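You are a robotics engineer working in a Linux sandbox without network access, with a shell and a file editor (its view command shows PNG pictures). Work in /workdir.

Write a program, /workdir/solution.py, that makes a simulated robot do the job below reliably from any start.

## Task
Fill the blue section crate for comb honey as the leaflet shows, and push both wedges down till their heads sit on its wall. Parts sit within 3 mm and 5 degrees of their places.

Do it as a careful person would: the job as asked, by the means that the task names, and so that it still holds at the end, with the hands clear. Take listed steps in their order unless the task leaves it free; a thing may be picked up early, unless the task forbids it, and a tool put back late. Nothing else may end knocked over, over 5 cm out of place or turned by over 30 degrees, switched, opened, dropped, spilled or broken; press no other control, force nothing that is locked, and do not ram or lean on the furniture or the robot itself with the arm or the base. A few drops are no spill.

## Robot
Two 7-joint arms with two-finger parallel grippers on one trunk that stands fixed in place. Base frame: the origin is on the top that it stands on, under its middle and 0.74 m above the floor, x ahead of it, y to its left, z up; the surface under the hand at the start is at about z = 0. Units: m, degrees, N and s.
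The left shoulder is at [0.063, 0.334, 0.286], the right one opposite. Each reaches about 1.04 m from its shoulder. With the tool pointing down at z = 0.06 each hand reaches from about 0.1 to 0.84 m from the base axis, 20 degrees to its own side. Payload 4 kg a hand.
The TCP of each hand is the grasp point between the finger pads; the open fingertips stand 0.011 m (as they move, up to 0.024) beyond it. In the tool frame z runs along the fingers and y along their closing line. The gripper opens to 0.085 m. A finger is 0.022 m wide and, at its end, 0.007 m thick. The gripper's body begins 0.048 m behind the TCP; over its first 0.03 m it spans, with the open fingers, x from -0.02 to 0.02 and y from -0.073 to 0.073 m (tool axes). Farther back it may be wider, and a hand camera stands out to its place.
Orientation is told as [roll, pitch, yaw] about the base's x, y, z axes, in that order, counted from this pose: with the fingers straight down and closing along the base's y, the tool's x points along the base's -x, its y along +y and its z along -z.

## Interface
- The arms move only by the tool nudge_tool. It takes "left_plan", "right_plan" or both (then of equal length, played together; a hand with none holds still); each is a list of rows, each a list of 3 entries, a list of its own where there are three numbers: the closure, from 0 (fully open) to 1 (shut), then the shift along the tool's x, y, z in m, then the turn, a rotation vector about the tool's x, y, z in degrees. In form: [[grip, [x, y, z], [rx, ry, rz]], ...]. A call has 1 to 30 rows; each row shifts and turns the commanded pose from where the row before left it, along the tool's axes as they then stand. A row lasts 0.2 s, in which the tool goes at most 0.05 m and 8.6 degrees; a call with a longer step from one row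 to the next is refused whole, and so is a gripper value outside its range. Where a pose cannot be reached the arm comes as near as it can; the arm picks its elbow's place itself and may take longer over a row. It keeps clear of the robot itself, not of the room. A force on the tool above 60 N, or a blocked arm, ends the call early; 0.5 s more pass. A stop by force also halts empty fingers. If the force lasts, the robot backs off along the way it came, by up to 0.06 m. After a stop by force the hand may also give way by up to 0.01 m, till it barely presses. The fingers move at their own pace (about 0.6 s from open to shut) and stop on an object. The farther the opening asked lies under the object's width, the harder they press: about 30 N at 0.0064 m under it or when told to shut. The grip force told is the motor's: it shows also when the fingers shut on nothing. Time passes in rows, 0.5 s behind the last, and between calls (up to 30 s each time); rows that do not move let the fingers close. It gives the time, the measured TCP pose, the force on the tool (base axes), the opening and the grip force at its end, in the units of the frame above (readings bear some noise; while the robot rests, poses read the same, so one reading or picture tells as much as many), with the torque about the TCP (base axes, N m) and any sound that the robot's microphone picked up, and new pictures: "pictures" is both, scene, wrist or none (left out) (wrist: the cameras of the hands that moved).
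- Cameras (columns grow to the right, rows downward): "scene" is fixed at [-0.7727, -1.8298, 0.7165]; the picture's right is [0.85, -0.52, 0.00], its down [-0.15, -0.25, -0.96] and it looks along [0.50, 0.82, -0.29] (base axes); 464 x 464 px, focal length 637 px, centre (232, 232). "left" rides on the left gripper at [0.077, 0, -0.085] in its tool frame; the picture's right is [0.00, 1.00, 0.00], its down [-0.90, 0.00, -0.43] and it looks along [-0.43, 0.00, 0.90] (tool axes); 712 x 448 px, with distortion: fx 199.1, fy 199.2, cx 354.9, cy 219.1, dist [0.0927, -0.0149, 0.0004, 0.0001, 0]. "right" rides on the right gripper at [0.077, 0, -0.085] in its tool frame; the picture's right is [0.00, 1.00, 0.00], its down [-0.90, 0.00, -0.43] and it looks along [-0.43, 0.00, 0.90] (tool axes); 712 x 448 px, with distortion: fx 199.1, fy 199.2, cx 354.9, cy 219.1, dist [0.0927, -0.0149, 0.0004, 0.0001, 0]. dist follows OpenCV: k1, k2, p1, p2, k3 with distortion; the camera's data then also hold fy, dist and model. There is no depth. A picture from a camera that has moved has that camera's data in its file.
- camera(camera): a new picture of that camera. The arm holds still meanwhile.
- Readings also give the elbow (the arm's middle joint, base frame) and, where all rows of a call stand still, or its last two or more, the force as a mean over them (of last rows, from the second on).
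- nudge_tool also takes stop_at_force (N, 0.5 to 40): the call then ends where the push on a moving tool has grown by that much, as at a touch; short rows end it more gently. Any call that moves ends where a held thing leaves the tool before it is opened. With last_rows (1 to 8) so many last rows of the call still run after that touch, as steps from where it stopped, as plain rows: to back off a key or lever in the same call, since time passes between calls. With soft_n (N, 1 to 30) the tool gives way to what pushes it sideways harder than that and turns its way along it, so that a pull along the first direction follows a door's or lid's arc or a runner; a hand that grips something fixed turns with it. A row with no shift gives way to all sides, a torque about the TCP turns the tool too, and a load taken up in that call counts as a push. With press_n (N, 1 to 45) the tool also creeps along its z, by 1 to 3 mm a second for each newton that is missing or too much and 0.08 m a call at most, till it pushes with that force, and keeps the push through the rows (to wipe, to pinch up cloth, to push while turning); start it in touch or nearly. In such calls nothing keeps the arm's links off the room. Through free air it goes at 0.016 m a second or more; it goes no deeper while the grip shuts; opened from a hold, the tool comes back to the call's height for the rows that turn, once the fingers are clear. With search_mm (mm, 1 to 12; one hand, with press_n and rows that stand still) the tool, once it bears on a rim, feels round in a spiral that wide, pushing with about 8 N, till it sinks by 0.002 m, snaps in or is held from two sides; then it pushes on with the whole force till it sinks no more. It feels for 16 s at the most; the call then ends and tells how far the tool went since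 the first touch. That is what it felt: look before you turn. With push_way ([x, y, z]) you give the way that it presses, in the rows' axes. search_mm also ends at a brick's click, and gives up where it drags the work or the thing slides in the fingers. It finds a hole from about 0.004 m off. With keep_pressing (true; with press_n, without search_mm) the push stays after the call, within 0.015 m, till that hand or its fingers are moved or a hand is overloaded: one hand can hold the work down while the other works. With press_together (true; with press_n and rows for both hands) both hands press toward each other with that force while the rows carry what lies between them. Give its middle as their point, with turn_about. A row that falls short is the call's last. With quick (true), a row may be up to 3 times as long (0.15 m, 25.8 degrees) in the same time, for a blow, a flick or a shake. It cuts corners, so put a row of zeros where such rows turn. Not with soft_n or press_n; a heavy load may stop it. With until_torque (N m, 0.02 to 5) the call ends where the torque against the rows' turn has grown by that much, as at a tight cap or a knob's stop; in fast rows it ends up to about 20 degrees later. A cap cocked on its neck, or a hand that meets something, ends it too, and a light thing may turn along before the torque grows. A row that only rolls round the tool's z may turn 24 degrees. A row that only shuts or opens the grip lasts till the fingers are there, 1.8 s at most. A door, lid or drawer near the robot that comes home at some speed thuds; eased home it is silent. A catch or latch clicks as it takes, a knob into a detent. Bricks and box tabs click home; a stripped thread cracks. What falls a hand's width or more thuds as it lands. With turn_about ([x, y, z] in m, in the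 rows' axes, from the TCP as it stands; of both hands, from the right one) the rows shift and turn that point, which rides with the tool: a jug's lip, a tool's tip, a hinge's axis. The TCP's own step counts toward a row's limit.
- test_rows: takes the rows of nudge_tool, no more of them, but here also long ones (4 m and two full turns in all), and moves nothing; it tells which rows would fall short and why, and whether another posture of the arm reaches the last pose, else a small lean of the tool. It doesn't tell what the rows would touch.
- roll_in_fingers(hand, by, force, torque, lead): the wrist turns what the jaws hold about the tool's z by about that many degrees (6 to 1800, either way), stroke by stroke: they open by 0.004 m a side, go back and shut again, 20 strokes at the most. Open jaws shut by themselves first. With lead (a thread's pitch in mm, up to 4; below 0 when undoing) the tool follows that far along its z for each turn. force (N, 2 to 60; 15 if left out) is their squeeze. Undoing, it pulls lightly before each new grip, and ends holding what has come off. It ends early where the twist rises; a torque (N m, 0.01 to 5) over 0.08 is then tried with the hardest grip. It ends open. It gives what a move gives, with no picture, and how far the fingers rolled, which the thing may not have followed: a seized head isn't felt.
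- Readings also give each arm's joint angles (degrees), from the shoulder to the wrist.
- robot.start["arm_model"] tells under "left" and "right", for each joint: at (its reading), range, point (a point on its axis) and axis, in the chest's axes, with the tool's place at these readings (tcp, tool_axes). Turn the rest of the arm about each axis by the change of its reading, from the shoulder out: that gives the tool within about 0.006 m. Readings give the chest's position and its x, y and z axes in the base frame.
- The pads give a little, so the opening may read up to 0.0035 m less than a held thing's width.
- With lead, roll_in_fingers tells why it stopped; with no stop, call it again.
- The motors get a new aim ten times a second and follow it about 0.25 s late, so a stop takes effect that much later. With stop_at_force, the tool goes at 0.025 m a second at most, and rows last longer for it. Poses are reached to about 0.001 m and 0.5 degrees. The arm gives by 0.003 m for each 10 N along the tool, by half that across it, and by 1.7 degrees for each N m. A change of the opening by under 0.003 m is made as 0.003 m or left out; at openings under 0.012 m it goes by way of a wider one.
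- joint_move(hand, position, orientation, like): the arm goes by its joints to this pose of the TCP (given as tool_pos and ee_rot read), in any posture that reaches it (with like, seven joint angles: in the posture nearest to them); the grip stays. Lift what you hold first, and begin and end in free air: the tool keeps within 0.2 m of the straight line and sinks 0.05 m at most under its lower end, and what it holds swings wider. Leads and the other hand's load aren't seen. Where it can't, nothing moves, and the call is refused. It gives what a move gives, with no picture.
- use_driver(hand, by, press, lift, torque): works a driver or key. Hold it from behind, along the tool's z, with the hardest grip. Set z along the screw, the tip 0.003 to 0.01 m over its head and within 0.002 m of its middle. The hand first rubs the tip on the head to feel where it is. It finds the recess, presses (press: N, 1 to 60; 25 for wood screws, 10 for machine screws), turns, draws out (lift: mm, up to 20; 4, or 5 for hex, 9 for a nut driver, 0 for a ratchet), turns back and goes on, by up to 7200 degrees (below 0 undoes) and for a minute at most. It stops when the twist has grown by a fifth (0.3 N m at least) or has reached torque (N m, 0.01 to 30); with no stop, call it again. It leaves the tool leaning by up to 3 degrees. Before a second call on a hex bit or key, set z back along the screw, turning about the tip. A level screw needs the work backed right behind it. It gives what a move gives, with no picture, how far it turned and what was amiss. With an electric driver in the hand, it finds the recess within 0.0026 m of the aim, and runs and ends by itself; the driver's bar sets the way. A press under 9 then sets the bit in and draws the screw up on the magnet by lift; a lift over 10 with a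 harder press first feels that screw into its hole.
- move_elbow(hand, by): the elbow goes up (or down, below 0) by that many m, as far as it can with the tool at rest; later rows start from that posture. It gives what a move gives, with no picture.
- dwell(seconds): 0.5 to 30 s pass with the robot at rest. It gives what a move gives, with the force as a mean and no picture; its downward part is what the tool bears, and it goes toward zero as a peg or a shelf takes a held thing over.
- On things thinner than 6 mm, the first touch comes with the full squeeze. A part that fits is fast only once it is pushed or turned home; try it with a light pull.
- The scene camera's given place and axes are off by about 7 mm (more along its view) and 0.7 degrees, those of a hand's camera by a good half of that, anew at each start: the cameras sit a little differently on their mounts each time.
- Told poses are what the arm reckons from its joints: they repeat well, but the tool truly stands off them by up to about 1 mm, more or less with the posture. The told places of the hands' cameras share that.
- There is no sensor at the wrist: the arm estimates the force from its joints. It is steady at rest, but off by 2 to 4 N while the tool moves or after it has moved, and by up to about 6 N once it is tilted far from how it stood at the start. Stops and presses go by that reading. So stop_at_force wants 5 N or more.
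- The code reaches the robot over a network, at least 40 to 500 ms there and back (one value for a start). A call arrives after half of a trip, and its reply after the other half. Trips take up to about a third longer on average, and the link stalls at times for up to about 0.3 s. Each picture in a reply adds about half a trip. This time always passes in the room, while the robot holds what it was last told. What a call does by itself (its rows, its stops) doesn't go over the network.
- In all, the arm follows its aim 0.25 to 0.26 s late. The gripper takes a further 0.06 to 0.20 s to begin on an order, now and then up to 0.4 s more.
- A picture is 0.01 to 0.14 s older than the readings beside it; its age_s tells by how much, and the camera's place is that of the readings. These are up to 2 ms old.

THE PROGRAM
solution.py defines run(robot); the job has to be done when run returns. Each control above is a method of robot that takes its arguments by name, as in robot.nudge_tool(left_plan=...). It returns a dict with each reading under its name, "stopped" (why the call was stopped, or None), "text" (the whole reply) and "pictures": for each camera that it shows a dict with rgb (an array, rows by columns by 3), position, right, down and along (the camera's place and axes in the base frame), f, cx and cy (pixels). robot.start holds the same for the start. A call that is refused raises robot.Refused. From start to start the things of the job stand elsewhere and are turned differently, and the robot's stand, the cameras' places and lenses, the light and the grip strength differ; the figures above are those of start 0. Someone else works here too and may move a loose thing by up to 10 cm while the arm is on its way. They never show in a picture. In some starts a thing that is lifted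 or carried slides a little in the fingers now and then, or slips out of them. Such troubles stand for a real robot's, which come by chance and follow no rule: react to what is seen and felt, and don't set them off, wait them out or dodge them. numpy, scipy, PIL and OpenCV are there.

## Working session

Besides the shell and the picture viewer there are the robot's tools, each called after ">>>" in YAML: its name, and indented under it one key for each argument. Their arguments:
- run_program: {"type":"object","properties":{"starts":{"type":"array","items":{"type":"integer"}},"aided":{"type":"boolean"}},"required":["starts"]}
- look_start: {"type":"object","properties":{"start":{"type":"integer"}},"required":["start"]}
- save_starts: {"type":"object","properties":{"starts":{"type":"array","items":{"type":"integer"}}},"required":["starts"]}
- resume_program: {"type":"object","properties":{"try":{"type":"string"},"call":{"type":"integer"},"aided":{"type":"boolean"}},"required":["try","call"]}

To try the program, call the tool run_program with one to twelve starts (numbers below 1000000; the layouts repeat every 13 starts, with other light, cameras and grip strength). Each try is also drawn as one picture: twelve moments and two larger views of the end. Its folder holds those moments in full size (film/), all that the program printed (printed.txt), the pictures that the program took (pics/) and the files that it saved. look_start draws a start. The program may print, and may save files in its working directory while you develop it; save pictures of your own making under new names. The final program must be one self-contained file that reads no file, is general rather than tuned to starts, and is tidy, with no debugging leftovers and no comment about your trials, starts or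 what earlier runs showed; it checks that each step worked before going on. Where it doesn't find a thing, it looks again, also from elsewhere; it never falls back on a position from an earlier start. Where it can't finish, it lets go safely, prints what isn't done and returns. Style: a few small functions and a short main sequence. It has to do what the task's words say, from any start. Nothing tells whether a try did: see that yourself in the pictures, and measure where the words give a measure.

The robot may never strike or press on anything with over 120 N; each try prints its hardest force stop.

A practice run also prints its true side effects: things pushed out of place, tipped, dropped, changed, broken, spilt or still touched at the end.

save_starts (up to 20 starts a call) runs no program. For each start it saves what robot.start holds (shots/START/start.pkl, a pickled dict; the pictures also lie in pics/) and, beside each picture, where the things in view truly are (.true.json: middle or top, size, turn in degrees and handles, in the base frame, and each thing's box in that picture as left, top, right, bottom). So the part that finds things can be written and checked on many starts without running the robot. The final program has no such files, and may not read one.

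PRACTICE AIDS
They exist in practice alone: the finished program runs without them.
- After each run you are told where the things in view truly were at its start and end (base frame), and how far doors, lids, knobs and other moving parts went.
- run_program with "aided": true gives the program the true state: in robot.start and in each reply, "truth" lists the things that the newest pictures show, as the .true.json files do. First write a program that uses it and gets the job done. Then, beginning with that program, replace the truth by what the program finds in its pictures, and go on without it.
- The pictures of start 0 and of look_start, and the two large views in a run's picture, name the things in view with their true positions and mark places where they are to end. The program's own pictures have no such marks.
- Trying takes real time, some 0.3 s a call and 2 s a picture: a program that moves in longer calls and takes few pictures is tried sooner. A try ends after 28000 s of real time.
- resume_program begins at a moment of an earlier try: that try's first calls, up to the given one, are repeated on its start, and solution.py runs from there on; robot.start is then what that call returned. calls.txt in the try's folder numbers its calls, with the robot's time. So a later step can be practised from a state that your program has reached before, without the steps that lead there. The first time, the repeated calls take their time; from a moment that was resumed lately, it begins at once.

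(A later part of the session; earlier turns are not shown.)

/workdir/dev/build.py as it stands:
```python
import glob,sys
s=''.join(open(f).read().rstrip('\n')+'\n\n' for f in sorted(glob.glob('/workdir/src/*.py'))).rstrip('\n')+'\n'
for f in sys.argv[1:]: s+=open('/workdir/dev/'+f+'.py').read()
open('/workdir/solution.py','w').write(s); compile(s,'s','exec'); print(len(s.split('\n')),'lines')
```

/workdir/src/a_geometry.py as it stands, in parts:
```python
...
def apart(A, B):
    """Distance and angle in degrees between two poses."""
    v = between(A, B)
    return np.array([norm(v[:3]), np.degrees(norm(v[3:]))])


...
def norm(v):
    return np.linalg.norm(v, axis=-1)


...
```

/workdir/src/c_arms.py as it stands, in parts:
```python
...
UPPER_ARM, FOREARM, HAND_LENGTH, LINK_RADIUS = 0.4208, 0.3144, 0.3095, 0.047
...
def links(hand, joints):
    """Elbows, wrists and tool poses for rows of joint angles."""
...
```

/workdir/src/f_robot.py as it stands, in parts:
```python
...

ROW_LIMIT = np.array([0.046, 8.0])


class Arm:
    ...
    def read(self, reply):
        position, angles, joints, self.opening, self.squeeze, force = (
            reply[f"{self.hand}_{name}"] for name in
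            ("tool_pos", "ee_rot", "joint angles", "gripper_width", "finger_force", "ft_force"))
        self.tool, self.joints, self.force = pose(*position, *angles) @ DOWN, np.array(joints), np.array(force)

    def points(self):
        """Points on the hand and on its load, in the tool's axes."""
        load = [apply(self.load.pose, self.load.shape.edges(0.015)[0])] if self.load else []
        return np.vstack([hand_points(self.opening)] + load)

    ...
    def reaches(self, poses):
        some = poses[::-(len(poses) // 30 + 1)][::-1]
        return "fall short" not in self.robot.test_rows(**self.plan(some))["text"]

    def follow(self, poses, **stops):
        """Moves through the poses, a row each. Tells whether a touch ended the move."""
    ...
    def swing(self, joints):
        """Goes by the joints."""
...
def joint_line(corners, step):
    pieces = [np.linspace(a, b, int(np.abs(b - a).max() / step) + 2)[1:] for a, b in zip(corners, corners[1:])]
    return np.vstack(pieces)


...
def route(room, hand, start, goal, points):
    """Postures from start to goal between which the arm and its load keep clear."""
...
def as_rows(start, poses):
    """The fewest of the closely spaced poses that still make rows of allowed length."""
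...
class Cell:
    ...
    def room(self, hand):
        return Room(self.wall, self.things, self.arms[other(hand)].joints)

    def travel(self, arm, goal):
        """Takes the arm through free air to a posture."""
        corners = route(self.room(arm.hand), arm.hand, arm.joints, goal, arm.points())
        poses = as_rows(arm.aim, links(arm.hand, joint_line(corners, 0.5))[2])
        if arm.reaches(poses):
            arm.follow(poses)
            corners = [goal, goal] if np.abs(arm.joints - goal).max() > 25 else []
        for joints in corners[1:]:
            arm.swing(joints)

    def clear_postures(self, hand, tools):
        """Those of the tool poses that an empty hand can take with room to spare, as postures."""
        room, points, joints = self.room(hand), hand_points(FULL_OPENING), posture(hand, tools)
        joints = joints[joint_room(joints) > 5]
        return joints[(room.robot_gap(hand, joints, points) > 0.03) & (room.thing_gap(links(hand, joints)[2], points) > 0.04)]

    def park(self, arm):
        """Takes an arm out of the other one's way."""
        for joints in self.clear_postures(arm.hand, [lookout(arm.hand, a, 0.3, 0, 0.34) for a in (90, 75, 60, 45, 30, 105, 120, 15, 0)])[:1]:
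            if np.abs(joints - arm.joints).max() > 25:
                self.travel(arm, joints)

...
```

>>> run_program:
  starts: [0,1,2,5]
  aided: true

```text
start 0: the program ran to its end; ended at 72 s after 48 calls; force stops 0; side effects: none; picture: runs/009_start0/film.png
truly, at the start (base frame, m): section crate middle [0.216, -0.371, 0.038], turned 90.0 degrees; slotted separator middle [0.238, -0.698, 0.047], turned -80.0 degrees; honey section middle [0.01, -0.211, 0.054], turned -78.0 degrees; honey section middle [0.094, -0.151, 0.054], turned -90.0 degrees; honey section middle [0.192, -0.138, 0.054], turned -95.0 degrees; honey section middle [0.284, -0.156, 0.054], turned -74.0 degrees; follower board middle [0.287, -0.689, 0.078], turned -80.0 degrees; wedge middle [0.123, -0.543, 0.051], turned -93.0 degrees; wedge middle [0.118, -0.612, 0.051], turned -93.0 degrees; wedge rack middle [0.119, -0.577, 0.03], turned -93.0 degrees; board rack middle [0.263, -0.693, 0.021], turned -80.0 degrees; yellow fittings box lid flap middle [0.165, -1.015, 0.002], turned to 0.0 degrees (shut 90.0, open 0.0); yellow fittings box left lid wing middle [0.064, -1.102, 0.002], turned to 0.0 degrees (shut 90.0, open 0.0); yellow fittings box lid middle [0.165, -1.105, 0.002], turned to 0.0 degrees (shut 90.0, open 0.0)
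truly, at the end (base frame, m): section crate middle [0.216, -0.371, 0.038], turned 90.0 degrees; slotted separator middle [0.238, -0.698, 0.047], turned -80.0 degrees; honey section middle [0.01, -0.211, 0.054], turned -78.0 degrees; honey section middle [0.094, -0.151, 0.054], turned -90.0 degrees; honey section middle [0.192, -0.138, 0.054], turned -95.0 degrees; honey section middle [0.284, -0.156, 0.054], turned -74.0 degrees; follower board middle [0.287, -0.689, 0.078], turned -80.0 degrees; wedge middle [0.123, -0.543, 0.051], turned -93.0 degrees; wedge middle [0.118, -0.612, 0.051], turned -93.0 degrees; wedge rack middle [0.119, -0.577, 0.03], turned -93.0 degrees; cracked disc middle [0.065, 0.675, 0.009], turned -130.0 degrees; board rack middle [0.263, -0.693, 0.021], turned -80.0 degrees
truly, parts that move: yellow fittings box lid flap turns from 90 (shut) to 0 (open) degrees: 0 at the start, 0 to 0 on the way, 0 at the end; yellow fittings box left lid wing turns from 90 (shut) to 0 (open) degrees: 0 at the start, 0 to 0 on the way, 0 at the end; yellow fittings box lid turns from 90 (shut) to 0 (open) degrees: 0 at the start, 0 to 0 on the way, 0 at the end
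[0s/0] view 0 scene run
[0s/0] view 1 right run
[0s/0] view 2 left run
[0s/0] wall [ 0.999 -0.035  0.67 ]
[3s/3] travel right [-90.  -1.  -0. 102.  -0.  80.  -0.] off [ 7. -0.  7.  0.  0. -0.  0.]
[4s/7] view 3 right run
[13s/15] swing left [-34.  -4.  53. 103.   3.  80.  -4.] -> [-90.  -1.  -0. 102.  -0.  80.   0.]
[16s/17] travel left [-90.  -1.  -0. 102.  -0.  80.   0.] off [19. -1. 19.  1.  1.  0. -1.]
[17s/21] view 4 left run
[17s/21] wall [1.   0.   0.64]
[17s/21] crate [ 0.23 -0.28]
[23s/26] swing left [ -0. -19. -42. 125. -24.  52.  30.] -> [ 60. -13.  -0. 126.   0.  47.   0.]
[26s/29] travel left [ 60. -13.  -0. 126.   0.  47.   0.] off [-3.  0. -2.  0. -2. -0.  2.]
[27s/32] view 5 left survey
[29s/34] travel left [ 90.   8.  -0. 107.   0.  45.   0.] off [-17.   1. -20.  -1.   5.   0.  -5.]
[30s/37] view 6 left survey
[37s/43] swing left [-18.  -8.  65. 103.   7.  80.  -8.] -> [-90.  -1.  -0. 102.  -0.  80.   0.]
[41s/47] travel left [-90.  -1.  -0. 102.  -0.  80.   0.] off [13. -0. 13.  0.  0. -0. -0.]
[42s/48] travel right [-60.   1.   0. 111.  -0.  68.  -0.] off [-7.  0. -7.  0.  0. -0. -0.]
[44s/51] view 7 right survey
[45s/53] travel right [-30.   1.  -0. 111.   0.  68.  -0.] off [-20.   1. -20.  -0.   1.  -0.  -1.]
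[46s/55] view 8 right survey
[48s/57] swing right [-33.   2. -34. 110.   2.  68.  -2.] -> [  0.   1.  -0. 111.  -0.  68.  -0.]
[51s/59] travel right [  0.   1.  -0. 111.  -0.  68.  -0.] off [-16.   0. -16.  -0.   0.  -0.  -0.]
[52s/62] view 9 right survey
[54s/63] swing right [  0.   2. -31. 110.   2.  68.  -2.] -> [ 30.   1.   0. 111.  -0.  68.  -0.]
[56s/66] travel right [ 30.   1.   0. 111.  -0.  68.  -0.] off [-13.   0. -14.  -0.   1.   0.  -0.]
[57s/68] view 10 right survey
[59s/70] swing right [ 32.   2. -29. 110.   1.  68.  -1.] -> [ 60.   1.  -0. 111.   0.  68.  -0.]
[61s/72] travel right [ 60.   1.  -0. 111.   0.  68.  -0.] off [-11.   0. -11.  -0.   0.  -0.  -0.]
[62s/74] view 11 right survey
[68s/79] swing right [-24.  -6.  61. 103.   5.  80.  -6.] -> [-90.  -1.  -0. 102.  -0.  80.  -0.]
[72s/83] travel right [-90.  -1.  -0. 102.  -0.  80.  -0.] off [12. -1. 12.  0.  0. -0. -0.]
[72s/83] wall [1.   0.   0.64]

start 1: the program ran to its end; ended at 80 s after 48 calls; force stops 0; side effects: none; picture: runs/009_start1/film.png
truly, at the start (base frame, m): section crate middle [0.162, 0.058, 0.038], turned -90.0 degrees; slotted separator middle [0.18, -0.211, 0.047], turned -74.0 degrees; honey section middle [0.217, 0.392, 0.054], turned 63.0 degrees; honey section middle [0.04, 0.224, 0.054], turned -6.0 degrees; honey section middle [0.23, 0.269, 0.054], turned 8.0 degrees; honey section middle [-0.001, 0.095, 0.054], turned -6.0 degrees; follower board middle [0.229, -0.198, 0.078], turned -74.0 degrees; wedge middle [0.028, -0.147, 0.051], turned -112.0 degrees; wedge middle [0.002, -0.212, 0.051], turned -112.0 degrees; section crate leaflet middle [0.424, 0.104, 0.133], turned -85.0 degrees; board rack middle [0.205, -0.204, 0.021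], turned -74.0 degrees
truly, at the end (base frame, m): section crate middle [0.162, 0.058, 0.038], turned -90.0 degrees; slotted separator middle [0.18, -0.211, 0.047], turned -74.0 degrees; honey section middle [0.217, 0.392, 0.054], turned 63.0 degrees; honey section middle [0.04, 0.224, 0.054], turned -6.0 degrees; honey section middle [0.23, 0.269, 0.054], turned 8.0 degrees; honey section middle [-0.001, 0.095, 0.054], turned -6.0 degrees; follower board middle [0.229, -0.198, 0.078], turned -74.0 degrees; wedge middle [0.028, -0.147, 0.051], turned -112.0 degrees; wedge middle [0.002, -0.212, 0.051], turned -112.0 degrees; scrap tray middle [0.075, 0.655, 0.015], turned -90.0 degrees; yellow fittings box left lid wing middle [0.014, -0.652, 0.002], turned to 0.0 degrees (shut 90.0, open 0.0); yellow fittings box lid middle [0.115, -0.655, 0.002], turned to 0.0 degrees (shut 90.0, open 0.0); yellow fittings box lid flap middle [0.115, -0.565, 0.002], turned to 0.0 degrees (shut 90.0, open 0.0); yellow fittings box back wall middle [0.115, -0.751, 0.002], turned to -0.0 degrees (shut 90.0, open 0.0); yellow fittings box left back ear middle [0.004, -0.751, 0.002], turned to 0.0 degrees (shut 90.0, open 0.0); yellow fittings box right lid wing middle [0.215, -0.652, 0.002], turned to 0.0 degrees (shut 90.0, open 0.0)
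truly, parts that move: yellow fittings box right lid wing turns from 90 (shut) to 0 (open) degrees: 0 at the start, 0 to 0 on the way, 0 at the end; yellow fittings box lid flap turns from 90 (shut) to 0 (open) degrees: 0 at the start, 0 to 0 on the way, 0 at the end; yellow fittings box left lid wing turns from 90 (shut) to 0 (open) degrees: 0 at the start, 0 to 0 on the way, 0 at the end; yellow fittings box lid turns from 90 (shut) to 0 (open) degrees: 0 at the start, 0 to 0 on the way, 0 at the end; yellow fittings box back wall turns from 90 (shut) to 0 (open) degrees: -0 at the start, -0 to -0 on the way, -0 at the end; yellow fittings box left back ear turns from 90 (shut) to 0 (open) degrees: 0 at the start, 0 to 0 on the way, 0 at the end; yellow fittings box right back ear turns from 90 (shut) to 0 (open) degrees: 0 at the start, 0 to 0 on the way, 0 at the end
[0s/0] view 0 scene run
[0s/0] view 1 right run
[0s/0] view 2 left run
[0s/0] wall [1.    0.    0.595]
[4s/4] travel left [-90.  -1.  -0. 102.  -0.  80.   0.] off [21. -1. 21.  1.  1. -0. -1.]
[5s/7] view 3 left run
[14s/15] swing right [-21.  -7.  64. 103.   6.  80.  -7.] -> [-90.  -1.  -0. 102.  -0.  80.  -0.]
[17s/18] travel right [-90.  -1.  -0. 102.  -0.  80.  -0.] off [14. -1. 13.  1.  1. -0. -0.]
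[19s/21] view 4 right run
[19s/21] wall [1.    0.    0.595]
[19s/21] crate [0.18 0.16]
[22s/24] travel left [-30.   1.  -0. 111.   0.  68.   0.] off [-8.  0. -8. -0.  0.  0. -0.]
[23s/28] view 5 left survey
[25s/30] travel left [ -0.   1.   0. 111.   0.  68.   0.] off [-21.   1. -22.  -0.   1.  -0.  -0.]
[26s/33] view 6 left survey
[28s/34] swing left [ -5.   2. -35. 110.   1.  68.  -1.] -> [ 30.   1.   0. 111.  -0.  68.   0.]
[30s/37] travel left [ 30.   1.   0. 111.  -0.  68.   0.] off [-21.   1. -21.  -0.   1.  -0.  -0.]
[31s/40] view 7 left survey
[33s/41] swing left [ 26.   3. -36. 110.   2.  68.  -2.] -> [ 60.   1.  -0. 111.   0.  68.   0.]
[36s/44] travel left [ 60.   1.  -0. 111.   0.  68.   0.] off [-19.   1. -19.  -0.   0.  -0.  -1.]
[37s/46] view 8 left survey
[40s/49] swing left [ 69.  24. -32.  85.  13.  75. -12.] -> [90. 21. -0. 86.  0. 73.  0.]
[43s/52] travel left [90. 21. -0. 86.  0. 73.  0.] off [-2. -0. -2.  0.  1. -0. -0.]
[44s/54] view 9 left survey
[51s/60] swing left [-12. -10.  69. 103.   9.  81. -11.] -> [-90.  -1.  -0. 102.  -0.  80.   0.]
[55s/64] travel left [-90.  -1.  -0. 102.  -0.  80.   0.] off [11. -0. 11.  0.  0. -0. -0.]
[60s/69] swing right [ -5. -21. -44. 125. -26.  53.  34.] -> [ 60. -13.  -0. 126.   0.  47.  -0.]
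[63s/73] travel right [ 60. -13.  -0. 126.   0.  47.  -0.] off [-3.  0. -2. -0. -1.  0.  1.]
[64s/75] view 10 right survey
[67s/78] travel right [ 90.   8.  -0. 107.   0.  45.  -0.] off [-17.   1. -19.  -0.   4.  -0.  -4.]
[68s/81] view 11 right survey
[75s/87] swing right [-18.  -6.  66. 103.   6.  80.  -7.] -> [-90.  -1.  -0. 102.  -0.  80.  -0.]
[80s/91] travel right [-90.  -1.  -0. 102.  -0.  80.  -0.] off [18. -0. 18.  0.  0.  0. -0.]
[80s/91] wall [1.   0.   0.59]

start 2: the program ran to its end; ended at 95 s after 48 calls; force stops 0; side effects: none; picture: runs/009_start2/film.png
truly, at the start (base frame, m): section crate middle [0.215, 0.462, 0.038], turned 91.0 degrees; slotted separator middle [0.178, 0.804, 0.047], turned 86.0 degrees; honey section middle [0.344, 0.485, 0.054], turned -107.0 degrees; honey section middle [0.35, 0.272, 0.054], turned -47.0 degrees; honey section middle [0.196, 0.231, 0.054], turned 89.0 degrees; honey section middle [0.054, 0.167, 0.054], turned -30.0 degrees; follower board middle [0.128, 0.807, 0.078], turned 86.0 degrees; wedge middle [0.366, 0.649, 0.051], turned 86.0 degrees; wedge middle [0.371, 0.718, 0.051], turned 86.0 degrees; wedge rack middle [0.371, 0.683, 0.03], turned 86.0 degrees; scrap tray middle [0.275, -0.105, 0.015], turned 90.0 degrees
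truly, at the end (base frame, m): section crate middle [0.215, 0.462, 0.038], turned 91.0 degrees; slotted separator middle [0.178, 0.804, 0.047], turned 86.0 degrees; honey section middle [0.344, 0.485, 0.054], turned -107.0 degrees; honey section middle [0.35, 0.272, 0.054], turned -47.0 degrees; honey section middle [0.196, 0.231, 0.054], turned 89.0 degrees; honey section middle [0.054, 0.167, 0.054], turned -30.0 degrees; follower board middle [0.128, 0.807, 0.078], turned 86.0 degrees; wedge middle [0.366, 0.649, 0.051], turned 86.0 degrees; wedge middle [0.371, 0.718, 0.051], turned 86.0 degrees; section crate leaflet middle [-0.068, 0.608, 0.133], turned 96.0 degrees; new disc middle [0.205, -0.575, 0.009], turned 160.0 degrees; board rack middle [0.153, 0.805, 0.021], turned 86.0 degrees; cracked disc middle [0.335, -0.575, 0.009], turned 50.0 degrees; wedge rack middle [0.371, 0.683, 0.03], turned 86.0 degrees
[0s/0] view 0 scene run
[0s/0] view 1 right run
[0s/0] view 2 left run
[0s/0] wall [-1.     0.     0.245]
[4s/4] swing left [-36.  -4.  52. 103.   3.  80.  -3.] -> [-90.  -1.  -0. 102.  -0.  80.   0.]
[8s/7] travel left [-90.  -1.  -0. 102.  -0.  80.   0.] off [ 6. -0.  6.  0.  0.  0. -0.]
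[9s/11] view 3 left run
[20s/20] swing right [-14.  -9.  68. 103.   9.  80. -11.] -> [-90.  -1.  -0. 102.  -0.  80.  -0.]
[24s/24] travel right [-90.  -1.  -0. 102.  -0.  80.  -0.] off [17. -0. 17.  0.  0.  0. -0.]
[26s/28] view 4 right run
[26s/28] wall [-1.     0.     0.245]
[26s/28] crate [0.18 0.55]
[29s/30] travel left [-90. -13.  -0. 126.   0.  47.   0.] off [ 7.  0.  6. -0.  2.  0. -2.]
[31s/34] view 5 left survey
[35s/37] travel left [-60.  21.  -0.  86.   0.  73.  -0.] off [-6.  0. -8. -0.  3.  0. -2.]
[36s/40] view 6 left survey
[41s/44] travel left [-30.   1.  -0. 111.   0.  68.   0.] off [-19.   0. -19.  -0.   1.  -0.  -1.]
[42s/47] view 7 left survey
[46s/50] swing left [-32.   2. -33. 110.   2.  68.  -1.] -> [ -0.   1.   0. 111.   0.  68.   0.]
[48s/52] travel left [ -0.   1.   0. 111.   0.  68.   0.] off [-20.   1. -20.  -1.   1.   0.  -0.]
[50s/55] view 8 left survey
[53s/58] swing left [ -3.   3. -34. 110.   2.  68.  -2.] -> [ 30.   1.   0. 111.  -0.  68.   0.]
[56s/60] travel left [ 30.   1.   0. 111.  -0.  68.   0.] off [-18.   1. -18.  -1.   1.   0.  -0.]
[58s/63] view 9 left survey
[63s/68] swing left [-47.  -3.  42. 103.   2.  79.  -2.] -> [-90.  -1.  -0. 102.  -0.  80.   0.]
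[66s/71] travel left [-90.  -1.  -0. 102.  -0.  80.   0.] off [ 4. -0.  4.  0.  0.  0.  0.]
[72s/76] swing right [ 18.  14. -50. 105.  18.  47. -16.] -> [ 60.   8.  -0. 107.  -0.  45.  -0.]
[76s/80] travel right [ 60.   8.  -0. 107.  -0.  45.  -0.] off [-2.  0. -2. -0.  0.  0. -0.]
[77s/82] view 10 right survey
[81s/85] travel right [ 90.   8.  -0. 107.   0.  45.  -0.] off [-15.   1. -18.  -0.   5.   0.  -5.]
[82s/88] view 11 right survey
[90s/94] swing right [-17.  -7.  67. 103.   6.  80.  -7.] -> [-90.  -1.  -0. 102.  -0.  80.  -0.]
[95s/99] travel right [-90.  -1.  -0. 102.  -0.  80.  -0.] off [ 9. -0.  9.  0.  0. -0. -0.]
[95s/99] wall [-1.     0.     0.245]

start 5: the program ran to its end; ended at 61 s after 44 calls; force stops 0; side effects: none; picture: runs/009_start5/film.png
truly, at the start (base frame, m): section crate middle [0.587, 0.178, 0.038], turned 44.0 degrees; slotted separator middle [0.628, 0.498, 0.047], turned 59.0 degrees; honey section middle [0.418, -0.05, 0.054], turned 71.0 degrees; honey section middle [0.351, 0.063, 0.054], turned -137.0 degrees; honey section middle [0.385, 0.25, 0.054], turned 70.0 degrees; honey section middle [0.508, 0.347, 0.054], turned 131.0 degrees; follower board middle [0.585, 0.523, 0.078], turned 59.0 degrees; wedge middle [0.635, 0.372, 0.051], turned 30.0 degrees; wedge middle [0.696, 0.408, 0.051], turned 30.0 degrees; section crate leaflet middle [0.332, 0.579, 0.133], turned 47.0 degrees; board rack middle [0.606, 0.51, 0.021], turned 59.0 degrees; wedge rack middle [0.667, 0.388, 0.03], turned 30.0 degrees
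truly, at the end (base frame, m): section crate middle [0.587, 0.178, 0.038], turned 44.0 degrees; slotted separator middle [0.628, 0.498, 0.047], turned 59.0 degrees; honey section middle [0.418, -0.05, 0.054], turned 71.0 degrees; honey section middle [0.351, 0.063, 0.054], turned -137.0 degrees; honey section middle [0.385, 0.25, 0.054], turned 70.0 degrees; honey section middle [0.508, 0.347, 0.054], turned 131.0 degrees; follower board middle [0.585, 0.523, 0.078], turned 59.0 degrees; wedge middle [0.635, 0.372, 0.051], turned 30.0 degrees; wedge middle [0.696, 0.408, 0.051], turned 30.0 degrees; section crate leaflet middle [0.332, 0.579, 0.133], turned 47.0 degrees; cracked disc middle [-0.17, -0.573, 0.009], turned 5.0 degrees; board rack middle [0.606, 0.51, 0.021], turned 59.0 degrees
[0s/0] view 0 scene run
[0s/0] view 1 right run
[0s/0] view 2 left run
[0s/0] wall [-0.707  0.707  0.29 ]
[5s/5] swing left [  2.  -2.  31. 102.   1.  80.  -1.] -> [-30.  -1.   0. 102.   0.  80.   0.]
[7s/7] travel left [-30.  -1.   0. 102.   0.  80.   0.] off [15. -0. 15.  0.  0.  0. -0.]
[8s/10] view 3 left run
[17s/18] travel right [-90.  -1.  -0. 102.  -0.  80.  -0.] off [-15.   0. -14.  -0.  -0.   0.   1.]
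[18s/21] view 4 right run
[18s/21] wall [-0.707  0.707  0.29 ]
[18s/21] crate [0.6  0.15]
[21s/23] travel left [ -0.   8.   0. 107.   0.  45.   0.] off [ 1.  0.  1. -0.  1.  0. -1.]
[22s/25] view 5 left survey
[23s/27] travel left [-0. 21.  0. 86.  0. 73.  0.] off [ 1. -0.  1.  0. -0. -0.  0.]
[24s/29] view 6 left survey
[26s/31] travel left [-30.   8.   0. 107.   0.  45.  -0.] off [12. -0. 13.  1. -3. -0.  3.]
[28s/34] view 7 left survey
[31s/37] travel left [30. 21. -0. 86.  0. 73.  0.] off [ -8.   1. -12.  -0.   5.   0.  -4.]
[32s/40] view 8 left survey
[34s/41] travel left [60. 21. -0. 86.  0. 73.  0.] off [-16.   2. -23.  -1.   9.   1.  -8.]
[35s/44] view 9 left survey
[39s/47] travel left [-30.  -1.   0. 102.   0.  80.   0.] off [17. -1. 16.  1.  1. -0. -1.]
[44s/52] swing right [-20.  17. -63. 105.  25.  49. -23.] -> [ 30.   8.   0. 107.  -0.  45.  -0.]
[47s/55] travel right [ 30.   8.   0. 107.  -0.  45.  -0.] off [-1. -0. -1.  0.  0. -0. -0.]
[48s/58] view 10 right survey
[50s/60] travel right [ 60.   8.  -0. 107.  -0.  45.  -0.] off [-13.   1. -16.  -1.   4.   0.  -4.]
[52s/62] view 11 right survey
[57s/67] swing right [-30.  -5.  57. 103.   4.  80.  -4.] -> [-90.  -1.  -0. 102.  -0.  80.  -0.]
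[61s/71] travel right [-90.  -1.  -0. 102.  -0.  80.  -0.] off [16. -0. 15.  0.  0.  0. -0.]
[61s/71] wall [-0.707  0.707  0.29 ]
```

```bash
ls /workdir/runs
```

```text
002_start1
003_start12
005_start5
006_start5
007_start3
009_start0
009_start1
009_start2
009_start5
```

```bash
cd /workdir && python - <<'E'
s=open('/workdir/src/f_robot.py').read()
a=s.index('        corners = route(self.room(arm.hand)'); b=s.index('    def clear_postures')
s=s[:a]+'''        corners = route(self.room(arm.hand), arm.hand, arm.joints, goal, arm.points())
        elbows, _, tools = links(arm.hand, joint_line(corners, 0.5))
        poses = as_rows(arm.aim, tools)
        if (self.wall[2] - elbows[:, :2] @ self.wall[:2]).min() > ELBOW_PLAY + LINK_RADIUS and arm.reaches(poses):
            arm.follow(poses)
            astray = norm(links(arm.hand, arm.joints)[0] - elbows[-1]) > ELBOW_PLAY or abs(arm.joints[6] - goal[6]) > 40
            corners = [goal, goal] if astray else []
        for joints in corners[1:]:
            arm.swing(joints)

'''+s[b:]
s=s.replace("ROW_LIMIT = np.array([0.046, 8.0])","ROW_LIMIT = np.array([0.046, 8.0])\nELBOW_PLAY = 0.09")
s=s.replace("if np.abs(joints - arm.joints).max() > 25:","if apart(links(arm.hand, joints)[2][0], arm.tool)[0] > 0.03:")
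open('/workdir/src/f_robot.py','w').write(s)
E
python dev/build.py hooks collect
```

```text
678 lines
```

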